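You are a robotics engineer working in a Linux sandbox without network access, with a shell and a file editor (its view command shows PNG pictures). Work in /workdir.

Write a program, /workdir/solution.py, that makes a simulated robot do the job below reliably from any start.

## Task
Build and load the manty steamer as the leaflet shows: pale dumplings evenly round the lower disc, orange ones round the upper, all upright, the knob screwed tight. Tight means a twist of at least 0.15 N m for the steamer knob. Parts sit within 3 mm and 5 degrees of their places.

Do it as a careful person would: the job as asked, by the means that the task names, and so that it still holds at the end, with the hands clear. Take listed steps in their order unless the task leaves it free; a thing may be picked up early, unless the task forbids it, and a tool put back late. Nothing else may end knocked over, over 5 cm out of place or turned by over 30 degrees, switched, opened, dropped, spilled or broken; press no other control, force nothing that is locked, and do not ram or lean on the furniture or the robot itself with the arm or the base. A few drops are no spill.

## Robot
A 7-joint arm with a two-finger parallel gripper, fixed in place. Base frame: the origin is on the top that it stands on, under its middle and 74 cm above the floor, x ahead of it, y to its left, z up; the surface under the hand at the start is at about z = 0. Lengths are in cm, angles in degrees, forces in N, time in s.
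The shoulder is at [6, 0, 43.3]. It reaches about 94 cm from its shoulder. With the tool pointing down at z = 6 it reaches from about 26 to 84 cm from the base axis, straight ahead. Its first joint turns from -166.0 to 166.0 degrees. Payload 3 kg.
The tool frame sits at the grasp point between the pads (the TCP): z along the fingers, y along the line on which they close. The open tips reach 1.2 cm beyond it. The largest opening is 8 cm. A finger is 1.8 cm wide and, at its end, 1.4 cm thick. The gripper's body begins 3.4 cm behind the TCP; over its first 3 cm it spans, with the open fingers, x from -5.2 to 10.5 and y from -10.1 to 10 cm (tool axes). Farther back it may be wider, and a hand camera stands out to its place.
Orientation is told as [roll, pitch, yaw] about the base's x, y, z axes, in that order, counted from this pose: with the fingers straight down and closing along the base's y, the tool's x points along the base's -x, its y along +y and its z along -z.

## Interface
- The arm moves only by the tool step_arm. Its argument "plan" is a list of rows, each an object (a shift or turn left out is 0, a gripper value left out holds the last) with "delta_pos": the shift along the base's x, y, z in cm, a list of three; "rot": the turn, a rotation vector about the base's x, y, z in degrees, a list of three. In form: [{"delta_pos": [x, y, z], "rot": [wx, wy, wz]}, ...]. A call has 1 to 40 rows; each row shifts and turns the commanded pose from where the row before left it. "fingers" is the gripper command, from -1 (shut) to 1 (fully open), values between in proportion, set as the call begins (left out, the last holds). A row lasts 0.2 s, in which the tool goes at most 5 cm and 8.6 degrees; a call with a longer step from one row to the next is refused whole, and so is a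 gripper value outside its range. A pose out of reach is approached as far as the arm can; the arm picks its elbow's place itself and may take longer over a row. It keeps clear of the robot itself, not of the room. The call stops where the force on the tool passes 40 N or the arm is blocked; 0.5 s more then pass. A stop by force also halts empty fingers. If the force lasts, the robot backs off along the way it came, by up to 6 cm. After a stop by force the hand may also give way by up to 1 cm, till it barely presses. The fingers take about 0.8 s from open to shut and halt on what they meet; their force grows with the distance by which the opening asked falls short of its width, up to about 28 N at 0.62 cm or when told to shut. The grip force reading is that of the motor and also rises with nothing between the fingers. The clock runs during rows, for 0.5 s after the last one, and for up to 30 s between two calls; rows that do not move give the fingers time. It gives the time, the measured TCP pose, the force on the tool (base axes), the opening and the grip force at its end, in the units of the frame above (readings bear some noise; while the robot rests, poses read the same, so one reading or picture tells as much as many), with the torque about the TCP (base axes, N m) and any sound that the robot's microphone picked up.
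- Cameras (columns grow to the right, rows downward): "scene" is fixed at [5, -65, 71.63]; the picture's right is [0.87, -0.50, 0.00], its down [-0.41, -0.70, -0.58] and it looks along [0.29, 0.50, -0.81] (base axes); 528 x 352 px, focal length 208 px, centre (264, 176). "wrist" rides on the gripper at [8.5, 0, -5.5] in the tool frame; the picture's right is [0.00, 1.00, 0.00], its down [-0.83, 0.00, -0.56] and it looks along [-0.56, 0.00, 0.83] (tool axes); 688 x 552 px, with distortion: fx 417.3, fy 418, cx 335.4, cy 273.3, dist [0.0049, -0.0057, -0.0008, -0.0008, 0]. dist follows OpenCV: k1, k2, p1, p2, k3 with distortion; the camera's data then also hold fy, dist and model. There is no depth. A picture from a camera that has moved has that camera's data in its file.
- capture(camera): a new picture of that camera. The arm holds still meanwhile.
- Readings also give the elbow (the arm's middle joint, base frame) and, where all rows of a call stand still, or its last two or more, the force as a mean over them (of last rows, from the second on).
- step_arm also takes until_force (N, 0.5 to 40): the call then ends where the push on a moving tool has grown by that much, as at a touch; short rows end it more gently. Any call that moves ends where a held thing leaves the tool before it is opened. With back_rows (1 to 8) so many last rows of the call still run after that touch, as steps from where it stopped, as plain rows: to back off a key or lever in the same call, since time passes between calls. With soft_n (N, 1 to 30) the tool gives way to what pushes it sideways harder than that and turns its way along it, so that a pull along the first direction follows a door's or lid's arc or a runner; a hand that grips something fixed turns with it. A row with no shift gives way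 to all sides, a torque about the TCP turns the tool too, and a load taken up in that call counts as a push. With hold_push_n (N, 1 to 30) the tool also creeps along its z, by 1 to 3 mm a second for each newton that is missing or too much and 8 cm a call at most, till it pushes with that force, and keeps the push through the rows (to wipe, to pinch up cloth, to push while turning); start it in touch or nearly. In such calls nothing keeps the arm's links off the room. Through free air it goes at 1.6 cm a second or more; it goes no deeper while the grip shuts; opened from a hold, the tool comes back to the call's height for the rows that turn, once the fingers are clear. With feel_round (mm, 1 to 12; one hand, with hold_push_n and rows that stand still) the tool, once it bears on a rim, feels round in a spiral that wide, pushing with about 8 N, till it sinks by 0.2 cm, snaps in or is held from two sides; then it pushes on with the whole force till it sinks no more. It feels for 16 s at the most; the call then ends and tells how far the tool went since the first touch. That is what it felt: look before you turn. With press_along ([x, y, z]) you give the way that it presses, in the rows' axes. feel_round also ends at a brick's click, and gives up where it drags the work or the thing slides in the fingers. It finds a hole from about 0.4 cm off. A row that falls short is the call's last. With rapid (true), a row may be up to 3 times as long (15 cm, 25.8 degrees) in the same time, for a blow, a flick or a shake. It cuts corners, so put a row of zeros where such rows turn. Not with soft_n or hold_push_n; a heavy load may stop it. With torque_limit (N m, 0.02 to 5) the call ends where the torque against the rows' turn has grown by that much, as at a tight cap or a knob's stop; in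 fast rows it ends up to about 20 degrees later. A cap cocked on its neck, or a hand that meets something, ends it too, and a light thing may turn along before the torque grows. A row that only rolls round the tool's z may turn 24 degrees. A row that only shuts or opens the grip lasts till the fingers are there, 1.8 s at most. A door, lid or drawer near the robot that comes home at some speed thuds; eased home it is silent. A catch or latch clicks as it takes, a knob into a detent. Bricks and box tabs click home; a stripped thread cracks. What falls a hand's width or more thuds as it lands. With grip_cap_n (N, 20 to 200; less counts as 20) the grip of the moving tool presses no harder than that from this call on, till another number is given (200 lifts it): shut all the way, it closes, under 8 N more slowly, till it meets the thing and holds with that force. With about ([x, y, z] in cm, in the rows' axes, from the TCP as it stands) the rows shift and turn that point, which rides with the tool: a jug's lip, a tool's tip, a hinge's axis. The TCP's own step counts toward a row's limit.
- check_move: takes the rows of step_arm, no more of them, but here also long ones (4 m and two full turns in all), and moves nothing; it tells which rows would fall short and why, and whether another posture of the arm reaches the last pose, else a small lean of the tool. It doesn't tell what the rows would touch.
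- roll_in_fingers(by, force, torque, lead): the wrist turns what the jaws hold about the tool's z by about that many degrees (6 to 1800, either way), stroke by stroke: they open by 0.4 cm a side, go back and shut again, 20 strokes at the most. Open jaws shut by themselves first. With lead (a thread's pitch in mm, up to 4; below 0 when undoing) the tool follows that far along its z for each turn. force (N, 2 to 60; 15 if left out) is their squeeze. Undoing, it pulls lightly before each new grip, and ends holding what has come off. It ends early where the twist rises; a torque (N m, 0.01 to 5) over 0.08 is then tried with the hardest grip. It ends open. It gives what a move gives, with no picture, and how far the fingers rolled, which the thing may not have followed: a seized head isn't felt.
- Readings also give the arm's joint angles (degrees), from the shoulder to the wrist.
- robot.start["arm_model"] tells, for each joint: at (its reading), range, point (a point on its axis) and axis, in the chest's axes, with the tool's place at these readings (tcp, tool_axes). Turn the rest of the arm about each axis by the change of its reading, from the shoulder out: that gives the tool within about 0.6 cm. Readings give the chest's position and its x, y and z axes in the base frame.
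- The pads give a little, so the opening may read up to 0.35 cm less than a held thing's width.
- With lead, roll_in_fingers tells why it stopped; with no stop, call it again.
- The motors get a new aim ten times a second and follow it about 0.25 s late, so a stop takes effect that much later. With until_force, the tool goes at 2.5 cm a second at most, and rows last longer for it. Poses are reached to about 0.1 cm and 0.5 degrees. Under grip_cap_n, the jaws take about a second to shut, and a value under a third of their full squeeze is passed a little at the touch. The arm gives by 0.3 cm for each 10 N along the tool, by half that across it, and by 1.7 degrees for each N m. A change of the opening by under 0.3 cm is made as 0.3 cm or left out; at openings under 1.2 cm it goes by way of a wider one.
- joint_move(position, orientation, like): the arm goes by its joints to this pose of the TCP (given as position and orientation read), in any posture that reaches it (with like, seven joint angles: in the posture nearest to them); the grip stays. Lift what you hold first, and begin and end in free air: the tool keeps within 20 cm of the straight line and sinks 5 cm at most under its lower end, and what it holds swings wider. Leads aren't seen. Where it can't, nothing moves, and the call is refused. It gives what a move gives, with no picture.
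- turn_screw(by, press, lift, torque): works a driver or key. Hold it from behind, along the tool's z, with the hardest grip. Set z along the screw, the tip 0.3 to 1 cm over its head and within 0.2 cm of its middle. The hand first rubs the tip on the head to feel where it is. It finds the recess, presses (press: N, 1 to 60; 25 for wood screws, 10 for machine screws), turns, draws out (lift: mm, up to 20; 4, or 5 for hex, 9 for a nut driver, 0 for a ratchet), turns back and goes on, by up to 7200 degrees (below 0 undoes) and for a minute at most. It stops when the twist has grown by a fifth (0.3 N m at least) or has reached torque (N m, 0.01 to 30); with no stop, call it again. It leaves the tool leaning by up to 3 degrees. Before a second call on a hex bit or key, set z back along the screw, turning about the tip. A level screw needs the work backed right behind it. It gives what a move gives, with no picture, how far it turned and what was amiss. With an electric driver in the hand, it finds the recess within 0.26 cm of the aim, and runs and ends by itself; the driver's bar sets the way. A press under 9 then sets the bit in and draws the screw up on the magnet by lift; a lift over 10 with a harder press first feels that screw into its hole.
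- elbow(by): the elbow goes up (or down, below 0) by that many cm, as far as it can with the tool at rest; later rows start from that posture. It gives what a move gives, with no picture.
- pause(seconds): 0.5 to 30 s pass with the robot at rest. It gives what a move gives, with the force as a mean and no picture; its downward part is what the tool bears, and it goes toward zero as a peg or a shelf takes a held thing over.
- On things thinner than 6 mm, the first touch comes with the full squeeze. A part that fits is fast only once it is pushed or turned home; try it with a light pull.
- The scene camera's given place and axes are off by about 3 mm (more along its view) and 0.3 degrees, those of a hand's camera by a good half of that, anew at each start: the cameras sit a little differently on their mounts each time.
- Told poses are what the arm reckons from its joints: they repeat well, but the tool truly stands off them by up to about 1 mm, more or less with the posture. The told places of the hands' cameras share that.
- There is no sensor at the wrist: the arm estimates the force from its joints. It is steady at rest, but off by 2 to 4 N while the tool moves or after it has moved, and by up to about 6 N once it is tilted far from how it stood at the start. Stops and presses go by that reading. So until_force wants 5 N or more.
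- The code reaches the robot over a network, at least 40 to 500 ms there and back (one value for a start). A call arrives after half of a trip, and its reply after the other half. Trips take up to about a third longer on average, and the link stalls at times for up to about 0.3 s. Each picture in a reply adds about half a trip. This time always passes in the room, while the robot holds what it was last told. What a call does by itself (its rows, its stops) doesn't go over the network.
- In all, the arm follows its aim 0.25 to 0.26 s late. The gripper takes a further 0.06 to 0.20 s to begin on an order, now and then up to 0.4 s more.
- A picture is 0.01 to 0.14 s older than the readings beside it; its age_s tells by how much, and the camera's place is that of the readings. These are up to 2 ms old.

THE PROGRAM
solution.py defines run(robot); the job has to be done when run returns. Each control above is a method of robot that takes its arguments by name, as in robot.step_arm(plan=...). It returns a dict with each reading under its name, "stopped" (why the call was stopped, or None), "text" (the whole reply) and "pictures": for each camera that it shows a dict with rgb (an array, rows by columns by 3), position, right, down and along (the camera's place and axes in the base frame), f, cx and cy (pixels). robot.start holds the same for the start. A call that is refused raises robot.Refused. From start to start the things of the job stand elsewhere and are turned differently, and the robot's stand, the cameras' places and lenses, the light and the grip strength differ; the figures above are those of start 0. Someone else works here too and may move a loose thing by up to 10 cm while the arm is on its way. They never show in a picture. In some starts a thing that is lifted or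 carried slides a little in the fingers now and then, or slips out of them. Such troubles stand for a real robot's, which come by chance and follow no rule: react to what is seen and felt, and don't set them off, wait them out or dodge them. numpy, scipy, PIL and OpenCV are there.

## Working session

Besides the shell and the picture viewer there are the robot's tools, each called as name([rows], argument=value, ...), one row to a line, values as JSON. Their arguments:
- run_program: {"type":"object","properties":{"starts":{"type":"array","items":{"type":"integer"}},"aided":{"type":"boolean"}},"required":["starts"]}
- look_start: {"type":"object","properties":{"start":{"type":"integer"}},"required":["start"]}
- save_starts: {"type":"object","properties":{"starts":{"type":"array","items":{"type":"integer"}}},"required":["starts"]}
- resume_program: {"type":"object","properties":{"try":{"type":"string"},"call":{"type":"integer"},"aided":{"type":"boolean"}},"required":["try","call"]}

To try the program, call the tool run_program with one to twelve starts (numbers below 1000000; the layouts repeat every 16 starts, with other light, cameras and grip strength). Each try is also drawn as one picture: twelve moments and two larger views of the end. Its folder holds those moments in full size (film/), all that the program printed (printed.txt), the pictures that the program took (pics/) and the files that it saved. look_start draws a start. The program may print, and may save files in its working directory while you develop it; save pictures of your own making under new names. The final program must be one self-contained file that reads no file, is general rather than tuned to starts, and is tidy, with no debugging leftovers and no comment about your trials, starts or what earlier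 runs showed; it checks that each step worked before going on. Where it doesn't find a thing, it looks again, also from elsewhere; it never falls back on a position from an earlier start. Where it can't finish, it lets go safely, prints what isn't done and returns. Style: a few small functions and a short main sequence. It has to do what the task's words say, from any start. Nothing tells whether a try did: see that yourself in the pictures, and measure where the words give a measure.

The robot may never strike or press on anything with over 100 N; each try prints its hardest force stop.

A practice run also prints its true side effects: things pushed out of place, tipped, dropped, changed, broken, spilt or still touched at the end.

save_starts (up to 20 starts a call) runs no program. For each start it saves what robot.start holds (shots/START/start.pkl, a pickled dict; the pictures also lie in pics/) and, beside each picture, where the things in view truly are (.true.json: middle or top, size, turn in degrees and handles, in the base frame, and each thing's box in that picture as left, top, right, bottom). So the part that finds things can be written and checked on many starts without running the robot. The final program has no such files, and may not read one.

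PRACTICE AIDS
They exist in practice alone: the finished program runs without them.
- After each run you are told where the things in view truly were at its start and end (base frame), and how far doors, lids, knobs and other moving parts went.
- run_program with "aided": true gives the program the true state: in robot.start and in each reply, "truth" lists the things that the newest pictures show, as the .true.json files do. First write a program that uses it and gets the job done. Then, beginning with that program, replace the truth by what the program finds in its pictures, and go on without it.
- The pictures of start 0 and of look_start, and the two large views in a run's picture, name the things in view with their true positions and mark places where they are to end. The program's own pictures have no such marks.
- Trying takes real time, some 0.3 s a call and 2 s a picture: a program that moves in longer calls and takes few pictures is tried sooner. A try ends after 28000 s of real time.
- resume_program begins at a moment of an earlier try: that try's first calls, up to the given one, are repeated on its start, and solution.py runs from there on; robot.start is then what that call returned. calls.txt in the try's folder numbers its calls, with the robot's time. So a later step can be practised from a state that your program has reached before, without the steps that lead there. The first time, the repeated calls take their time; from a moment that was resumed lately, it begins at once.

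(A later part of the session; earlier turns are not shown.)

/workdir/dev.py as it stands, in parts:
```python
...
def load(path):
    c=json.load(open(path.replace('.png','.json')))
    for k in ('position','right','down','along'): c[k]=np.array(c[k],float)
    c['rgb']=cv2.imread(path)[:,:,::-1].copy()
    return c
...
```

```bash
cd /workdir && cat src/c_arm.py src/d_plan.py
```

```text
# ---------------------------------------------------------------- the arm

class Setback(Exception):
    """A step did not go as planned."""


class Kinematics:
    """The arm's model; every method takes a batch of postures or poses."""

    def __init__(self, start):
        model = start["arm_model"]
        self.at = np.array(model["at"])
        self.axes = np.array(model["axis"]) / np.linalg.norm(model["axis"], axis=1, keepdims=True)
        self.points = np.array(model["point"] + [model["tcp"]]) + start["chest position"]
        self.tool = Rotation.from_matrix(np.transpose(model["tool_axes"])).as_matrix()
        self.low, self.high = np.transpose(model["range"])
        self.shoulder = self.points[0]

    def forward(self, q):
        """The joints' points followed by the TCP, the joints' axes, and the tool's axes."""
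        frame = np.broadcast_to(np.eye(3), (len(q), 3, 3))
        points, axes = [np.broadcast_to(self.shoulder, (len(q), 3))], []
        for j in range(7):
            axes.append(frame @ self.axes[j])
            frame = frame @ turn((q[:, j, None] - self.at[j]) * self.axes[j])
            points.append(points[-1] + frame @ (self.points[j + 1] - self.points[j]))
        return np.stack(points, 1), np.stack(axes, 1), frame @ self.tool

    def solve(self, tcp, tool, q, rounds, elbow_up=0.0):
        """Postures near q for these poses, and whether they reach them."""
        for left in range(rounds, -1, -1):
            points, axes, now = self.forward(q)
            error = np.c_[(tcp - points[:, 7]) / 30, Rotation.from_matrix(tool @ now.swapaxes(1, 2)).as_rotvec()]
            if not left:
                return q, np.linalg.norm(error, axis=1) < 0.003
            effect = np.concatenate([np.cross(axes, points[:, 7:] - points[:, :7]) / 30, axes], 2)
            used = (2 * q - self.low - self.high) / (self.high - self.low)
            step = -(0.15 * used ** 9 + elbow_up * used * [0, 0, 0.3, 0, 0.05, 0, 0]) * (left > 4)
            damping = (3e-4 + 0.05 * (error ** 2).sum(1))[:, None, None] * np.eye(6)
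            rest = error[..., None] - effect.swapaxes(1, 2) @ step[..., None]
            step = step + (effect @ np.linalg.solve(effect.swapaxes(1, 2) @ effect + damping, rest))[..., 0]
            step /= np.maximum(1, np.abs(step).max(1, keepdims=True) / 0.4)
            q = np.clip(q + np.degrees(step), self.low + 2, self.high - 2)

    def posture(self, tcp, tool):
        """Postures with the elbow up for these poses, and whether they reach them."""
        q = np.tile([0.0, 25, 0, 115, 0, 35, 0], (len(tool), 1))
        q[:, 0] = bearing(tcp - 20 * tool[:, :, 2] - self.shoulder)
        q[:, 6] = wrap(q[:, 0] - bearing(tool[:, :, 1]) + 135) - 45
        return self.solve(tcp, tool, q, 35, elbow_up=1.0)

    def margin(self, q):
        return np.minimum(q - self.low, self.high - q).min(-1)


class Arm:
    """The robot's controls, in absolute poses."""

    def __init__(self, robot):
        self.robot, self.model = robot, Kinematics(robot.start)
        self.mount = np.zeros(6)
        self.note(robot.start)

    def note(self, reply):
        self.reply, self.tcp, self.opening = reply, np.array(reply["position"]), reply["gripper_width"]
        self.tool = Rotation.from_euler("xyz", reply["orientation"], degrees=True).as_matrix() @ DOWN
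        self.q = np.array(reply["joint angles"])
        return reply["stopped"]

    def follow(self, tcps, tools, speed=3.5, **options):
        """Glide through these poses at up to so many cm a row; tells why it was stopped, or None."""
        tcps, tools = np.vstack([self.tcp, tcps]), Rotation.from_matrix(np.concatenate([[self.tool], tools]))
        rows = np.maximum(np.linalg.norm(np.diff(tcps, axis=0), axis=1) / speed,
                          np.degrees((tools[1:] * tools[:-1].inv()).magnitude()) / 7.5)
        marks = np.r_[0, np.cumsum(rows + 1e-6)]
        for begin, end in zip(*[np.linspace(0, marks[-1], int(marks[-1] / 24) + 2)[k:] for k in (0, 1)]):
            s = np.linspace(0, 1, int(1.5 * (end - begin)) + 4)
            s = np.clip(begin + (end - begin) * s * s * (3 - 2 * s), 0, marks[-1])
            shifts = np.diff([np.interp(s, marks, column) for column in tcps.T]).T
            turned = Slerp(marks, tools)(s)
            turns = (turned[1:] * turned[:-1].inv()).as_rotvec(degrees=True)
            plan = [{"delta_pos": shift.tolist(), "rot": rot.tolist()} for shift, rot in zip(shifts, turns)]
            if self.note(self.robot.step_arm(plan=plan, **options)):
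                return self.reply["stopped"]
        return None

    def move(self, tcp, tool=None, **options):
        return self.follow([tcp], [self.tool if tool is None else tool], **options)

    def go(self, tcps, tools, **options):
        """Like follow, for a way that has to be gone to its end."""
        stopped = self.follow(np.reshape(tcps, (-1, 3)), np.reshape(tools, (-1, 3, 3)), **options)
        if stopped or np.linalg.norm(self.tcp - np.reshape(tcps, (-1, 3))[-1]) > 1.0:
            raise Setback(stopped or "the arm fell short")

    def settle(self, tcp, tool):
        """Take out what a move has left of the way to a pose."""
        for _ in range(3):
            if np.linalg.norm(tcp - self.tcp) < 0.04 and np.abs(tool - self.tool).max() < 0.004:
                break
            self.go(tcp, tool, speed=1.0)

    def swing(self, tcp, tool, q):
        """Go by the joints to a pose high over the table."""
        orientation = Rotation.from_matrix(tool @ DOWN).as_euler("xyz", degrees=True)
        try:
            stopped = self.note(self.robot.joint_move(position=tcp.tolist(), orientation=orientation.tolist(),
                                                      like=q.tolist()))
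        except self.robot.Refused as refusal:
            stopped = str(refusal)
        if stopped:
            raise Setback(stopped)

    def fingers(self, opening, cap=20):
        for _ in range(2):
            self.note(self.robot.step_arm(plan=[{}] * 4, fingers=opening / 4 - 1, grip_cap_n=cap))

    def look(self):
        picture = self.robot.capture(camera="wrist")["pictures"]["wrist"]
        return View(picture, self.tcp, self.tool, self.opening, self.mount)


# ---------------------------------------------------------------- finding a way

def box_points(low, high):
    """Points on a box's faces."""
    ticks = [np.linspace(a, b, int((b - a) / 1.4) + 2) for a, b in zip(low, high)]
    points = np.stack(np.meshgrid(*ticks), -1).reshape(-1, 3)
    return points[((points == low) | (points == high)).any(1)]


HAND = np.vstack([  # in tool axes: the palm, the box on its back, the camera, its stalk and the flange
    box_points((-2.05, -10.1, -9.8), (2.05, 10.1, -3.4)),
    box_points((-5.2, -1.6, -8.2), (-3.0, 1.6, -4.8)),
    box_points((-1.2, -1.3, -2.35), (1.2, 1.3, 0.0)) @ turn([0, -34, 0]).T + [8.25, 0, -5.65],
    np.linspace((3.0, 0, -8.5), (7.0, 0, -7.0), 4),
    polar(4.4, np.arange(0, 360, 20), -10.7)])
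WRIST = np.array([[0, 0, -14.5, 4.6], [0, 0, -20, 4.6], [0, 0, -25, 4.6], [-4.4, -4.4, -13.4, 2.9]])  # balls
PLATE = np.array([[-19.0, -13.0, 7.0], [14.5, 21.5, 10.0]])  # that the arm stands on
COLUMN = np.array([[6.0, 0.0, 0.0, 7.3, 50.0], [-1.0, 0.0, 0.0, 10.0, 24.0]])  # the arm's foot, as tubes
MAP_CORNER, MAP_SIZE = np.array([-70, -130]), (200, 260)
HOVER = 7.0  # how far before a grip the hand stops to look
HIGH = 32.0  # from this height up the hand is clear of everything on the table
GATE = 14.0  # a load goes round the rod at this distance


class Table:
    """What is known of the table: its things, and how far each spot is from anything tall."""

    def __init__(self):
        self.things = []
        self.room = np.full(MAP_SIZE, 99.0)

    def all(self, kind):
        return [thing for thing in self.things if thing.kind is kind]

    def map_tall_things(self, views):
        """Whatever hides the reddish table or floor in every view, and is no part, counts as tall."""
        cells = np.dstack([*(np.indices(MAP_SIZE) + MAP_CORNER[:, None, None]), np.zeros(MAP_SIZE)])
        redness = np.fmax.reduce([view.sample(view.project(cells))[..., 1] for view in views])
        tall = (redness < 0.22) & ((cells[..., 0] > PLATE[1, 0] + 1) | (np.abs(cells[..., 1]) > 32))
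        for thing in self.things:
            tall &= span(cells - thing.at) > max(thing.kind.profile)[0] + 3
        tall = cv2.morphologyEx(np.uint8(tall), cv2.MORPH_CLOSE, np.ones((3, 3), np.uint8))
        tall = cv2.morphologyEx(tall, cv2.MORPH_OPEN, np.ones((7, 7), np.uint8))
        self.room = np.minimum(cv2.distanceTransform(1 - tall, cv2.DIST_L2, 5), 99)

    def distance(self, points, without=None):
        """From each point to the nearest obstacle but the table top."""
        cell = np.clip(np.int32(points[..., :2] - MAP_CORNER + 0.5), 0, np.subtract(MAP_SIZE, 1))
        nearest = self.room[cell[..., 0], cell[..., 1]] - 1.0
        beyond = np.maximum(PLATE[0] - points, points - PLATE[1])
        nearest = np.minimum(nearest, np.linalg.norm(np.maximum(beyond, 0), axis=-1))
        tubes = [(*thing.at[:2], inner, outer, thing.at[2] + height) for thing in self.things
                 for inner, outer, height in thing.kind.solids if thing is not without or inner]
        for x, y, inner, outer, top in tubes:
            low = points[..., 2] < top + 4
            radius, z = span(points[low] - [x, y, 0]), points[low][:, 2]
            aside = np.maximum(np.maximum(radius - outer, inner - radius), 0)
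            nearest[low] = np.minimum(nearest[low], np.hypot(aside, np.maximum(z - top, 0)))
        return nearest

    def clearance(self, model, q, opening, thing=None, floor=BOARD_TOP):
        """The least room round the fingers, hand and forearm in each posture, not counting the thing."""
        joints, axes, tool = model.forward(q)

        def placed(points):
            return joints[:, 7:] + points @ tool.swapaxes(1, 2)
        elbow, wrist = joints[:, 3:4], joints[:, 4:5]
        body = np.concatenate([placed(HAND), placed(WRIST[:, :3]), wrist + axes[:, 5:6] * [[-4], [4]],
                               wrist + (elbow - wrist) * [[0.2], [0.4]]], 1)
        radii = np.r_[np.zeros(len(HAND)), WRIST[:, 3], [6.0] * 4]
        room = np.minimum(self.distance(body, thing), body[..., 2] - floor)
        for x, y, _, radius, top in COLUMN:
            room = np.minimum(room, np.maximum(span(body - [x, y, 0]) - radius, body[..., 2] - top))
        fingers = self.distance(placed(finger_points(opening)), thing) + 0.3
        return np.minimum((room - radii).min(1), fingers.min(1))


@dataclass
class Route:
    """A way to take a thing and set it down; the tool's axes are given for both ends."""
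    take: np.ndarray
    put: np.ndarray
    spin: float  # about the vertical, between the two
    level: float  # of the thing's foot on the way
    posture: np.ndarray  # at the high pose before the grip


def grip_point(kind, foot, tool):
    """Where the TCP holds a thing: as low as the fingertips allow."""
    tips = 1.2 * np.abs(tool[..., 2, 2]) + 0.9 * np.abs(tool[..., 2, 0])
    return foot + np.maximum(kind.grip_height, tips + 0.3)[..., None] * UP


def high_point(model, tcp, tool):
    """A place high over this one where the arm is at ease with the tool held that way."""
    wrist = tcp - 20 * tool[..., 2] - model.shoulder
    outward = np.clip(span(wrist), 40, 58) - span(wrist)
    return tcp * [1, 1, 0] + polar(outward, bearing(wrist), HIGH)


def carry_way(start, goal, rod, level):
    """Places of a load's foot, from over the start to over the goal; a goal beside the rod is met from outside."""
    corners = [start, goal]
    if 1 < span(goal - rod) < GATE and span(goal - start) > 3:
        first = bearing(start - rod)
        corners[1:1] = rod + polar(GATE, first + np.linspace(0, wrap(bearing(goal - rod) - first), 9))
    marks = np.r_[0, np.cumsum(span(np.diff(corners, axis=0)) + 1e-6)]
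    along = np.linspace(0, marks[-1], 21)
    return np.stack([np.interp(along, marks, np.array(corners)[:, k]) for k in (0, 1)] + [along * 0 + level], -1)


def carry_tools(tool, spin):
    """The tool's axes along a carry; the spin is over before the last stretch."""
    return turn(np.minimum(np.linspace(0, 1.15, 21), 1)[:, None] * spin * UP) @ tool


def strain(model, q, reached, clearance):
    """A cost for postures that are cramped or near a joint's limit; infinite for those that won't do."""
    cost = 6 * np.maximum(2.0 - clearance, 0) ** 2 + (np.maximum(16 - model.margin(q), 0) / 5) ** 2
    cost += (np.maximum(42 - q[:, 3], 0) / 5) ** 2 + (q[:, 2] / 60) ** 2
    return np.where(reached & (clearance > 0.45), cost, np.inf)


def rate_grips(model, table, thing, foot, tools):
    """The postures that hold the thing with its foot at this place, and their costs."""
    q, reached = model.posture(grip_point(thing.kind, foot, tools), tools)
    clearance = np.zeros(len(q))
    clearance[reached] = table.clearance(model, q[reached], thing.kind.opening, thing, max(foot[2], BOARD_TOP))
    return q, strain(model, q, reached, clearance)


def rate_way(model, table, thing, q, tcps, tools):
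    """Track some ways, each from its posture: the last postures and the worst cost on each way."""
    worst = np.zeros(len(q))
    for tcp, tool in zip(tcps.swapaxes(0, 1), tools.swapaxes(0, 1)):
        q, reached = model.solve(tcp, tool, q, 6)
        worst = np.maximum(worst, strain(model, q, reached, table.clearance(model, q, thing.kind.opening, thing)))
    return q, worst


def rate_exit(model, table, thing, q, foot, tools):
    """Rate the way between a grip and the high pose."""
    grips = grip_point(thing.kind, foot, tools)
    hovers = grips - HOVER * tools[:, :, 2]
    way = np.concatenate([np.linspace(grips, hovers, 4)[1:], np.linspace(hovers, high_point(model, hovers, tools), 6)])
    return rate_way(model, table, thing, q, way.swapaxes(0, 1), np.repeat(tools[:, None], len(way), 1))


def lift_point(kind, foot, tool):
    """Where a thing's foot is brought first: a little up, and back along the tool from under what overhangs."""
    return foot - 2.5 * tool[..., 2] + UP


def plan_route(model, table, thing, goal, tilts, level):
    """The easiest route that brings a thing's foot to the goal, over at least this level; None if there is none."""
    kind, rod = thing.kind, table.all(STAND)[0].at
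    heading, tilt = (a.ravel() for a in np.meshgrid(np.arange(0, 360, 7.5), tilts))
    tools = attitude(heading, tilt)
    q_take, cost_take = rate_grips(model, table, thing, thing.at, tools)
    q_put, cost_put = rate_grips(model, table, thing, goal, tools)
    cost = cost_take[:, None] + cost_put + (np.abs(tilt) / 15)[:, None] + np.abs(q_take[:, None] - q_put).sum(-1) / 100
    cost[tilt[:, None] != tilt] = np.inf
    order = np.argsort(cost, axis=None)[:np.isfinite(cost).sum()]
    for batch, extra in [(order[:30], 0), (order[:30], 5), (order[30:330:5], 0), (order[:600:10], 10)]:
        if not len(batch):
            continue
        take, put = np.unravel_index(batch, cost.shape)
        by_joints = (q_put[put] - q_take[take]) @ [1, 0, 1, 0, 0, 0, -1]
        spin = by_joints + wrap(heading[put] - heading[take] - by_joints)
        lifts = lift_point(kind, thing.at, tools[take])
        feet = np.array([[lift, *carry_way(lift, goal, rod, level + extra), goal + 2 * UP, goal] for lift in lifts])
        held = np.array([carry_tools(tool, s)[[0, *range(21), -1, -1]] for tool, s in zip(tools[take], spin)])
        posture, way_in = rate_exit(model, table, thing, q_take[take], thing.at, tools[take])
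        q, carrying = rate_way(model, table, thing, q_take[take], grip_point(kind, feet, held), held)
        _, way_out = rate_exit(model, table, thing, q, goal, tools[put])
        total = cost[take, put] + way_in + carrying + way_out
        best = total.argmin()
        if np.isfinite(total[best]):
            return Route(tools[take[best]], tools[put[best]], spin[best], level + extra, posture[best])
    return None
```

```bash
cd /workdir && cat dev.py mont.py t8.py t5.py t6.py t7.py; cat solution.py
```

```text
import json,cv2,numpy as np
def load(path):
    c=json.load(open(path.replace('.png','.json')))
    for k in ('position','right','down','along'): c[k]=np.array(c[k],float)
    c['rgb']=cv2.imread(path)[:,:,::-1].copy()
    return c
def KD(c):
    return np.array([[c['f'],0,c['cx']],[0,c.get('fy',c['f']),c['cy']],[0,0,1.]]),np.array(c.get('dist',[0,0,0,0,0]),float)
def proj(c,P):
    P=np.asarray(P,float); R=np.array([c['right'],c['down'],c['along']])
    q=(P.reshape(-1,3)-c['position'])@R.T
    K,D=KD(c)
    return cv2.projectPoints(q,np.zeros(3),np.zeros(3),K,D)[0].reshape(P.shape[:-1]+(2,))
def ray(c,uv):
    K,D=KD(c); n=cv2.undistortPoints(np.asarray(uv,float).reshape(-1,1,2),K,D).reshape(-1,2)
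    return np.c_[n,np.ones(len(n))]@np.array([c['right'],c['down'],c['along']])
def onz(c,uv,z):
    r=ray(c,uv); return c['position']+r*((z-c['position'][2])/r[:,2])[:,None]
def plane(c,o,ex,ey,w,h,res):
    X,Y=np.meshgrid(np.arange(-w/2,w/2,res),np.arange(-h/2,h/2,res))
    P=np.array(o)+X[...,None]*np.array(ex)+Y[...,None]*np.array(ey)
    uv=proj(c,P).astype('f4')
    return cv2.remap(c['rgb'],uv[...,0],uv[...,1],cv2.INTER_CUBIC)
def grid(im,w,h,res,x0=0,y0=0,step=1,flip=True):
    im=im.copy(); o=im.copy()
    for x in np.arange(np.ceil((x0-w/2)/step)*step,x0+w/2,step):
        u=int(round((x-x0+w/2)/res)); cv2.line(o,(u,0),(u,im.shape[0]),(0,255,0),1); cv2.putText(im,f'{x:g}',(u+2,12),0,.4,(255,255,0),1)
    for y in np.arange(np.ceil((y0-h/2)/step)*step,y0+h/2,step):
        v=int(round((-(y-y0) +h/2)/res)); cv2.line(o,(0,v),(im.shape[1],v),(0,255,0),1); cv2.putText(im,f'{y:g}',(2,v-2),0,.4,(255,255,0),1)
    return cv2.addWeighted(im,.75,o,.25,0)
def side(c,xy,z0,w,h,res):
    d=np.array(xy)-c['position'][:2]; d/=np.linalg.norm(d)
    return grid(plane(c,[*xy,z0],[d[1],-d[0],0],[0,0,-1],w,h,res),w,h,res,0,z0)
def save(p,im): cv2.imwrite(p,im[:,:,::-1])
def tri(obs):
    A=np.zeros((3,3)); b=np.zeros(3)
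    for c,uv in obs:
        r=ray(c,[uv])[0]; r/=np.linalg.norm(r); M=np.eye(3)-np.outer(r,r); A+=M; b+=M@c['position']
    return np.linalg.solve(A,b).round(2)
import sys,cv2,numpy as np
# mont.py out cols scale [rot] files...
def mont(ims,cols,scale=1,labels=None):
    h=max(i.shape[0] for i in ims); w=max(i.shape[1] for i in ims)
    rows=(len(ims)+cols-1)//cols
    out=np.zeros((rows*h,cols*w,3),'uint8')
    for k,i in enumerate(ims):
        out[k//cols*h:k//cols*h+i.shape[0],k%cols*w:k%cols*w+i.shape[1]]=i
    out=cv2.resize(out,None,fx=scale,fy=scale,interpolation=cv2.INTER_CUBIC if scale>1 else cv2.INTER_AREA)
    if labels:
        for k,l in enumerate(labels):
            cv2.putText(out,l,(int(k%cols*w*scale)+3,int(k//cols*h*scale)+14),0,.5,(0,255,0),1)
    return out
if __name__=='__main__':
    a=sys.argv[1:]; out,cols,sc=a[0],int(a[1]),float(a[2]); f=a[3:]; rot=f[0]=='rot'
    if rot: f=f[1:]
    ims=[cv2.imread(x) for x in f]
    if rot: ims=[i[::-1,::-1] for i in ims]
    cv2.imwrite(out,mont(ims,cols,sc,[x.split('/')[-1] for x in f]))
import pickle,glob,time,sys,json
exec(''.join(open(f).read() for f in sorted(glob.glob('src/[abcd]_*.py'))))
np.set_printoptions(precision=1,suppress=True,linewidth=170)
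N={'steamer stand':STAND,'steamer disc':DISC,'meat dumpling':PALE,'pumpkin dumpling':ORANGE,'steamer knob':KNOB}
def desc(r):
    if r is None: return 'NONE'
    t=np.degrees(np.arcsin(r.take[2,0])); return f"t{t:.0f}h{wrap(bearing(r.take[:,1])-90):.0f}s{r.spin:.0f}l{r.level:.0f}"
if __name__=='__main__':
  for s in map(int,sys.argv[1:]):
    d=pickle.load(open(f'shots/{s}/start.pkl','rb')); model=Kinematics(d); t0=time.time()
    T=Table(); T.things=[Thing(N[t['name']],np.array([*t['centre'][:2],t['foot_top_z'][0]])) for t in json.load(open(f'shots/{s}/pics/000_scene.true.json'))['things'] if t['name'] in N]
    rod=T.all(STAND)[0].at; out=[]
    pale=np.mean([t.at for t in T.all(PALE)],0)
    discs=sorted(T.all(DISC),key=lambda t:span(t.at-pale))
    for disc,kind,z,tl in ((discs[0],PALE,2.2,[52,56]),(discs[1],ORANGE,7.8,[-20,-10,0,10,20,30,40,50])):
        r=plan_route(model,T,disc,rod+z*UP,tl,16); out.append('D:'+desc(r)); disc.at=rod+z*UP
        slots=list(rod+polar(RING,bearing(rod-model.shoulder)+72*np.arange(5),z+.6))
        ds=sorted(T.all(kind),key=lambda t:span(t.at-model.shoulder)); slots.sort(key=lambda p:-span(p-model.shoulder))
        for t,g in sorted(zip(ds,slots),key=lambda x:abs(span(x[0].at-model.shoulder)-50)):
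            r=plan_route(model,T,t,g,[-30,-20,-10,0,10,20,30,37,44],max(6.8,z+2.4)); out.append(desc(r)); t.at=g
    r=plan_route(model,T,T.all(KNOB)[0],rod+14.8*UP,[0],16); out.append('K:'+desc(r))
    print(s,' '.join(out),round(time.time()-t0))
import pickle,glob
from dev import *
from kin import *
from scipy.optimize import least_squares
Ro=Rotation
np.set_printoptions(precision=3,suppress=True,linewidth=150)
def holes(c):
    g=np.log(cv2.GaussianBlur(c['rgb'][...,1].astype('f4'),(0,0),.8)+8)
    top=cv2.morphologyEx(g,cv2.MORPH_BLACKHAT,cv2.getStructuringElement(2,(25,25)))
    n,lab,st,cen=cv2.connectedComponentsWithStats((top>.55).astype('u1'))
    ok=[i for i in range(1,n) if 15<st[i,4]<400 and st[i,4]>.6*st[i,2]*st[i,3] and st[i,0]>0 and st[i,1]>0 and st[i,1]+st[i,3]<552]
    return cen[ok]
RR=np.array([2.55,3.93,5.3,6.7,8.08,9.18])
D=[]
for f in sorted(glob.glob('runs/007*/data.pkl')):
    log,things,st=pickle.load(open(f,'rb'))
    t=min([np.array(t['centre'][:2]) for t in things if t['name']=='steamer disc'],key=lambda c:np.hypot(c[0]-6,c[1]))
    V=[]
    for tag,c,_,d in log:
        if tag.startswith('disc'):
            uv=holes(c); r=np.hypot(*(onz(c,uv,.3)[:,:2]-t).T); k=abs(r[:,None]-RR).argmin(1); ok=abs(r-RR[k])<.45
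            R=Ro.from_euler('xyz',d['orientation'],degrees=True).as_matrix()@DOWN
            V.append((c['position'],ray(c,uv[ok]),k[ok],R))
    D.append((t,V))
def res(x):
    out=[]
    for i,(t,V) in enumerate(D):
        e=x[7+8*i:15+8*i]
        for j,(o,rays,k,R) in enumerate(V[:4]):
            o=o+R@e[:3]; r=Ro.from_rotvec(R@np.radians(e[3:6])).apply(rays)
            P=o+r*((x[6]-o[2])/r[:,2])[:,None]
            out.append((np.hypot(*(P[:,:2]-t-e[6:]).T)-x[k])*(1 if j<3 else .3))
        out.append(e[:6]*.03)
    return np.concatenate(out)
s=least_squares(res,np.r_[RR,.3,np.zeros(8*len(D))],loss='cauchy',f_scale=.03); x=s.x
print(x[:7],np.median(abs(s.fun))); print(x[7:].reshape(-1,8))
for i,(t,V) in enumerate(D):
    e=x[7+8*i:15+8*i]
    for o,rays,k,R in V:
        o=o+R@e[:3]; r=Ro.from_rotvec(R@np.radians(e[3:6])).apply(rays)
        def f(y):
            M=Ro.from_rotvec(np.radians([y[3],y[4],0])).as_matrix(); oo=(o-[*(t+e[6:]),x[6]]-y[:3])@M; rr=r@M
            P=oo-rr*(oo[2]/rr[:,2])[:,None]; f.P=P; return np.hypot(*P[:,:2].T)-x[k]
        u=least_squares(f,np.zeros(5),loss='cauchy',f_scale=.03); 
        if i<3: print(i,len(k),u.x,np.median(abs(u.fun)).round(4))
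an=np.degrees(np.arctan2(f.P[:,1],f.P[:,0]))
print([360/np.median(np.diff(np.sort(an[k==j]))) for j in range(6)])
ims=[]
c=load('runs/003_start6/pics/024_wrist.png'); ims.append(side(c,[57.2,-42.8],3,8,8,.02))
c=load('runs/003_start6/pics/015_wrist.png'); ims.append(side(c,[65.5,-42.8],3,8,8,.02))
log,things,st=pickle.load(open('runs/007_start3/data.pkl','rb'))
for n in (8,9,10,12,14):
    c=log[n][1]; 
    for xy in ([23.9,15.5],[32.5,14.1],[35.7,6.6]):
        u,v=proj(c,[*xy,3]); 
        if 30<u<650 and 30<v<520 and len(ims)<4: ims.append(side(c,xy,3,8,8,.02)); print('elev',np.degrees(np.arctan2(c['position'][2]-3,np.hypot(*(c['position'][:2]-xy)))))
save('v/a.png',np.hstack(ims))
import pickle,glob,time,sys
exec(open('src/a_head.py').read()+open('src/b_vision.py').read())
np.set_printoptions(precision=2,suppress=True,linewidth=170)
M=np.array([[-0.111,-0.009,0.211,0.144,0.057,-0.172],[-0.212,0.08,0.472,0.089,-0.111,-0.137],[-0.134,-0.165,-0.193,-0.193,-0.07,-0.281],[0.227,0.059,-0.249,-0.011,-0.207,-0.01],[-0.222,0.082,-0.132,0.113,0.172,0.302],[-0.271,0.079,0.096,0.003,-0.096,0.012]])
N={'steamer stand':STAND,'steamer disc':DISC,'meat dumpling':PALE,'pumpkin dumpling':ORANGE,'steamer knob':KNOB}
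def mk(c,d,m): return View(c,np.array(d['position']),Rotation.from_euler('xyz',d['orientation'],degrees=True).as_matrix()@DOWN,d['gripper_width'],m)
def data():
    for f,m in zip(sorted(glob.glob('runs/007*/data.pkl')),M):
        log,things,st=pickle.load(open(f,'rb'))
        yield f,m,log,[(N[t['name']],np.array([*t['centre'][:2],t['foot_top_z'][0]])) for t in things if t['name'] in N]
if __name__=='__main__':
  for f,m,log,T in data():
    t0=time.time()
    V=[mk(c,d,np.zeros(6)) for tag,c,_,d in log if tag=='survey']
    print(f)
    for k in N.values():
        lev=1.2 if k in (PALE,ORANGE) else 0
        F=[fit_outline(v,k,p,1.5) for v in V for p in round_spots(v,k,lev)]
        tr=[p for kk,p in T if kk is k]
        best=[max([(s,span(a-p)) for a,s in F if span(a-p)<2],default=(0,0)) for p in tr]
        bad=sorted([s for a,s in F if min(span(a-p) for p in tr)>2.5])[-3:]
        print('  ',k.name,len(F),np.array(best).T.round(2).tolist(),'false',np.array(bad))
    print(time.time()-t0)
from t6 import *
from dev import save
from mont import mont
ims=[];E={}
def crop(v,k,a,txt,s=1.5):
    im=cv2.undistort(v.picture['rgb'],v.lens,np.array(v.picture['dist'])); p,_=outline(v,k,a); uv=v.project(a+p); c=uv.mean(0); r=max(np.ptp(uv,axis=0))*.5*s
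    A=np.array([[100/r,0,100-c[0]*100/r],[0,100/r,100-c[1]*100/r]]); o=cv2.warpAffine(im,A,(200,200),flags=cv2.INTER_CUBIC)
    for u in uv@A[:,:2].T+A[:,2]: cv2.circle(o,tuple(np.int32(u.round())),1,(0,255,0),-1)
    cv2.putText(o,txt,(2,12),0,.4,(0,255,255),1); return o
if __name__=='__main__':
  for f,m,log,T in data():
    V=[mk(c,d,m) for tag,c,_,d in log if tag=='survey']
    tr=[p for kk,p in T if kk is PALE]
    F=[(v,)+fit_outline(v,PALE,p,1.5) for v in V for p in round_spots(v,PALE,1.2)]
    print(len(F),[round(max(s for v,a,s in F if span(a-p)<2),2) for p in tr])
    v,a,s=max([x for x in F if min(span(x[1]-p) for p in tr)>2.5],key=lambda x:x[2]); ims.append(crop(v,PALE,a,f'false {s:.2f}',3))
    for tag,c,_,d in log:
        if tag=='survey': continue
        v=mk(c,d,m)
        for k,p in T:
            if np.linalg.norm(p-v.origin)>32 or k.name.split()[0] not in tag.replace('meat','pale').replace('pumpkin','orange'): continue
            if k is DISC:
                r=fit_disc(v,p+[.8,-.7,0]); E.setdefault('discholes',[]).append(np.r_[r[0]-p,len(r[2])]); continue
            a,s=fit_outline(v,k,p+[.8,-.7,0],1.5)
            if s>.7: E.setdefault(k.name,[]).append(np.r_[(a-p)[:2],(a-p)@((p-v.origin)*[1,1,0]/span(p-v.origin)),s])
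            if span(p-d['position'])<1 and k is not STAND: ims.append(crop(v,k,a,f'{(a-p)[:2]} {s:.2f}'))
  for k,e in E.items(): e=np.array(e); print(k,len(e),e.mean(0),e.std(0),abs(e).max(0),e[:,-1].min())
  save('v/a.png',mont(ims,8))
import numpy as np
from scipy.spatial.transform import Rotation
DOWN = np.diag([-1.0, 1.0, -1.0])
UP = np.array([0.0, 0.0, 1.0])

def attitude(heading, tilt):
    angles = np.stack(np.broadcast_arrays(heading, tilt), -1)
    return Rotation.from_euler("ZY", angles, degrees=True).as_matrix() @ DOWN

class Kinematics:
    def __init__(self, start):
        model, chest = start["arm_model"], np.array(start["chest position"])
        self.at, self.axes = np.array(model["at"]), np.array(model["axis"])
        self.axes /= np.linalg.norm(self.axes, axis=1, keepdims=True)
        self.points = np.array(model["point"] + [model["tcp"]]) + chest
        self.tool = Rotation.from_matrix(np.array(model["tool_axes"]).T).as_matrix()
        self.low, self.high = np.array(model["range"]).T

    def forward(self, q):
        turn = np.broadcast_to(np.eye(3), (len(q), 3, 3))
        points, axes = [np.broadcast_to(self.points[0], (len(q), 3))], []
        for j in range(7):
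            axes.append(turn @ self.axes[j])
            turn = turn @ Rotation.from_rotvec(np.radians(q[:, j, None] - self.at[j]) * self.axes[j]).as_matrix()
            points.append(points[-1] + turn @ (self.points[j + 1] - self.points[j]))
        return np.stack(points, 1), np.stack(axes, 1), turn @ self.tool

    def solve(self, p, R, q, rounds=30, tidy=0.15):
        q = np.array(q, float)
        middle, half = (self.low + self.high) / 2, (self.high - self.low) / 2
        for k in range(rounds + 1):
            points, axes, now = self.forward(q)
            error = np.c_[(p - points[:, 7]) / 30, Rotation.from_matrix(R @ now.transpose(0, 2, 1)).as_rotvec()]
            if k == rounds:
                return q, np.linalg.norm(error, axis=1) * 30
            J = np.concatenate([np.cross(axes, points[:, 7:] - points[:, :7]) / 30, axes], 2).transpose(0, 2, 1)
            u = (q - middle) / half
            pull = -(u ** 9 + u * [0, 0, 2, 0, 0.3, 0, 0]) * (tidy if k < rounds - 5 else 0)
            damping = 1e-3 + 0.05 * (error ** 2).sum(1)
            rest = error - (J @ pull[..., None])[..., 0]
            step = pull + (J.transpose(0, 2, 1) @ np.linalg.solve(J @ J.transpose(0, 2, 1) + damping[:, None, None] * np.eye(6), rest[..., None]))[..., 0]
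            step /= np.maximum(1, np.abs(step).max(1, keepdims=True) / 0.4)
            q = np.clip(q + np.degrees(step), self.low + 2, self.high - 2)

    def posture(self, p, R):
        p, R = np.broadcast_to(p, (len(R), 3)), np.asarray(R)
        q = np.tile([0, 25, 0, 115, 0, 35, -45.0], (len(R), 1))
        q[:, 0] = np.degrees(np.arctan2(*(p - 20 * R[:, :, 2] - self.points[0])[:, 1::-1].T))
        return self.solve(p, R, q)
import numpy as np, pickle
from scipy.spatial.transform import Rotation as Ro
R0=np.diag([-1.,1,-1])
class Arm:
    def __init__(s,robot):
        s.r=robot; s.take(robot.start); s.p=s.pos.copy(); s.R=s.rot.copy()
    def take(s,d):
        s.d=d; s.pos=np.array(d['position']); s.rot=Ro.from_euler('xyz',d['orientation'],degrees=True).as_matrix()@R0
    def show(s,tag=''):
        d=s.d; print(tag,d['clock'],d['position'],d['orientation'],'F',d['contact_force'],'M',d['moment'],'w',d['gripper_width'],'g',d['grasp_force'],d['joint angles'],d['stopped'], [l for l in d['text'].split('\n') if l.split(':')[0] not in ('clock','position','orientation','contact_force','moment','gripper_width','grasp_force','joint angles','elbow','chest position','chest axes') and not l.startswith('joints allow')])
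    def go(s,p,R=None,v=4,**k):
        R=s.R if R is None else R
        p=np.array(p,float); dp=p-s.p; rv=Ro.from_matrix(R@s.R.T).as_rotvec(degrees=True)
        n=int(max(np.linalg.norm(dp)/v,np.linalg.norm(rv)/8))+1
        d=s.r.step_arm(plan=[dict(delta_pos=(dp/n).tolist(),rot=(rv/n).tolist())]*n,**k)
        s.p=p; s.R=R; s.take(d); s.show('go')
        if d['stopped']: s.p=s.pos.copy(); s.R=s.rot.copy()
        return d
    def jm(s,p,R,like=None):
        o=Ro.from_matrix(R@R0).as_euler('xyz',degrees=True).tolist()
        d=s.r.joint_move(position=list(map(float,p)),orientation=o,**({} if like is None else dict(like=list(map(float,like)))))
        s.p=np.array(p,float); s.R=R; s.take(d); s.show('jm'); return d
    def grip(s,w,n=4,**k):
        d=s.r.step_arm(plan=[{}]*n,fingers=w/4-1,**k); s.take(d); s.show(f'grip {w:.2f}'); return d
    def pic(s,cam='wrist'):
        return s.r.capture(camera=cam)
def ori(yaw,pitch=0):
    return Ro.from_euler('ZY',[yaw,-pitch],degrees=True).as_matrix()@R0
def look(a,target,yaw,elev,dist):
    R=ori(yaw,90-elev-34.2)
    al=R@np.array([-.56,0,.83])
    c=np.array(target)-al*dist
    a.go(c-R@np.array([8.5,0,-5.5]),R)
    return a.pic()
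def run(robot):
    a=Arm(robot); K=Kinematics(robot.start); log=[]; things=[]
    def jm(p,R):
        q,e=K.posture(np.array(p,float),R[None])
        if e[0]>.1: print('noik',p); return False
        a.jm(p,R,q[0]); return True
    def shot(tag):
        d=a.pic(); log.append((tag,dict(d['pictures']['wrist']),d['truth'],a.d))
        for t in d['truth']:
            if not any(t['name']==u['name'] and np.linalg.norm(np.subtract(t['centre'],u['centre']))<1 for u in things): things.append(t)
    pol=lambda r,az,z:[6+r*np.cos(np.radians(az)),r*np.sin(np.radians(az)),z]
    a.go([*a.p[:2],44])
    for r,tilt,azs in ((34,30,(-66,-22,22,66)),(52,10,(54,18,-18,-54))):
        for az in azs:
            if jm(pol(r,az,44),attitude(az,tilt)): shot('survey')
    get=lambda n:sorted([np.array(t['centre']) for t in things if t['name']==n],key=lambda c:np.hypot(c[0]-6,c[1]))
    az=lambda c:np.degrees(np.arctan2(c[1],c[0]-6))
    def hover(tag,c,z,hs,tilt=0):
        if not jm([*c[:2],28],attitude(az(c)+hs[0],tilt)): return
        for h in hs:
            a.go([*c[:2],z],attitude(az(c)+h,tilt),v=3); shot(tag)
        a.go([*c[:2],28])
    d=get('steamer disc')[0]
    hover('disc',d,16,(-60,30,120))
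    hover('disc50',d,13,(0,),50)
    s=get('steamer stand')[0]
    hover('stand',s,21,(-60,30,120))
    hover('stand50',s,22,(0,),50)
    hover('knob',get('steamer knob')[0],11,(0,),10)
    for n in ('meat dumpling','pumpkin dumpling'):
        c=get(n); r=np.hypot(c[2][0]-6,c[2][1])
        hover(n,c[2],11,(0,),35 if r<35 else 0 if r<72 else -15)
    pickle.dump((log,things,robot.start),open('data.pkl','wb'))
    print('\n'*3000)
```

```bash
cd /workdir && ls runs runs/007_start2 && python -c "
import json
print(json.dumps(json.load(open('shots/0/pics/000_scene.true.json')))[:3000])
"; python mont.py v/a.png 4 0.9 $(for i in 0 1 2 3 4 5 6 7 8 9 10 11 12 13 14 15; do echo shots/$i/pics/000_scene.png; done); nproc
```

```text
runs:
002_start6
003_start6
004_start2
005_start2
006_start2
007_start0
007_start1
007_start10
007_start2
007_start3
007_start7

runs/007_start2:
calls.txt
data.pkl
film
film.png
pics
printed.txt
solution.py
{"time_s": 0.0, "things": [{"name": "steamer stand", "centre": [52.9, -18.7, 7.4], "size": [16.0, 16.0, 14.8], "yaw": -27.0, "tilt": 0, "foot_top_z": [0.0, 14.8], "box": [286, 127, 322, 166]}, {"name": "steamer disc", "centre": [38.3, 6.9, 2.8], "size": [20.0, 20.0, 5.6], "yaw": -72.0, "tilt": 0, "foot_top_z": [0.0, 5.6], "box": [229, 115, 270, 144]}, {"name": "meat dumpling", "centre": [17.0, -15.6, 3.1], "size": [5.1, 5.1, 3.7], "yaw": -44.0, "tilt": 0, "foot_top_z": [1.2, 4.9], "box": [222, 171, 235, 183]}, {"name": "meat dumpling", "centre": [23.1, -21.7, 3.1], "size": [5.1, 5.1, 3.7], "yaw": 6.0, "tilt": 0, "foot_top_z": [1.2, 4.9], "box": [242, 175, 255, 188]}, {"name": "meat dumpling", "centre": [29.6, -27.4, 3.1], "size": [5.1, 5.1, 3.7], "yaw": 56.0, "tilt": 0, "foot_top_z": [1.2, 4.9], "box": [264, 179, 277, 191]}, {"name": "meat dumpling",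 "centre": [25.0, -13.4, 3.1], "size": [5.1, 5.1, 3.7], "yaw": 106.0, "tilt": 0, "foot_top_z": [1.2, 4.9], "box": [237, 160, 250, 171]}, {"name": "meat dumpling", "centre": [31.2, -19.5, 3.1], "size": [5.1, 5.1, 3.7], "yaw": 156.0, "tilt": 0, "foot_top_z": [1.2, 4.9], "box": [257, 164, 270, 175]}, {"name": "steamer disc", "centre": [79.9, -31.0, 2.8], "size": [20.0, 20.0, 5.6], "yaw": -45.0, "tilt": 0, "foot_top_z": [0.0, 5.6], "box": [345, 131, 391, 164]}, {"name": "pumpkin dumpling", "centre": [56.1, -44.0, 2.8], "size": [5.1, 5.1, 3.2], "yaw": -34.0, "tilt": 0, "foot_top_z": [1.2, 4.4], "box": [343, 180, 358, 194]}, {"name": "pumpkin dumpling", "centre": [63.1, -49.0, 2.8], "size": [5.1, 5.1, 3.2], "yaw": 16.0, "tilt": 0, "foot_top_z": [1.2, 4.4], "box": [365, 182, 381, 195]}, {"name": "pumpkin dumpling", "centre": [70.5, -53.6, 2.8], "size": [5.1, 5.1, 3.2], "yaw": 66.0, "tilt": 0, "foot_top_z": [1.2, 4.4], "box": [388, 183, 404, 196]}, {"name": "pumpkin dumpling", "centre": [63.7, -40.5, 2.8], "size": [5.1, 5.1, 3.2], "yaw": 116.0, "tilt": 0, "foot_top_z": [1.2, 4.4], "box": [351, 167, 366, 179]}, {"name": "pumpkin dumpling", "centre": [70.8, -45.5, 2.8], "size": [5.1, 5.1, 3.2], "yaw": 166.0, "tilt": 0, "foot_top_z": [1.2, 4.4], "box": [373, 168, 388, 181]}, {"name": "steamer knob", "centre": [41.6, -31.3, 1.9], "size": [3.8, 3.8, 3.7], "yaw": -28.0, "tilt": 0, "foot_top_z": [0.0, 3.7], "box": [296, 174, 306, 185]}, {"name": "steamer leaflet", "centre": [81.9, -0.2, 13.3], "size": [42.0, 19.3, 26.5], "yaw": -47.0, "tilt": 0, "foot_top_z": [0.0, 26.5], "box": [285, 47, 392, 129]}]}
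2
```

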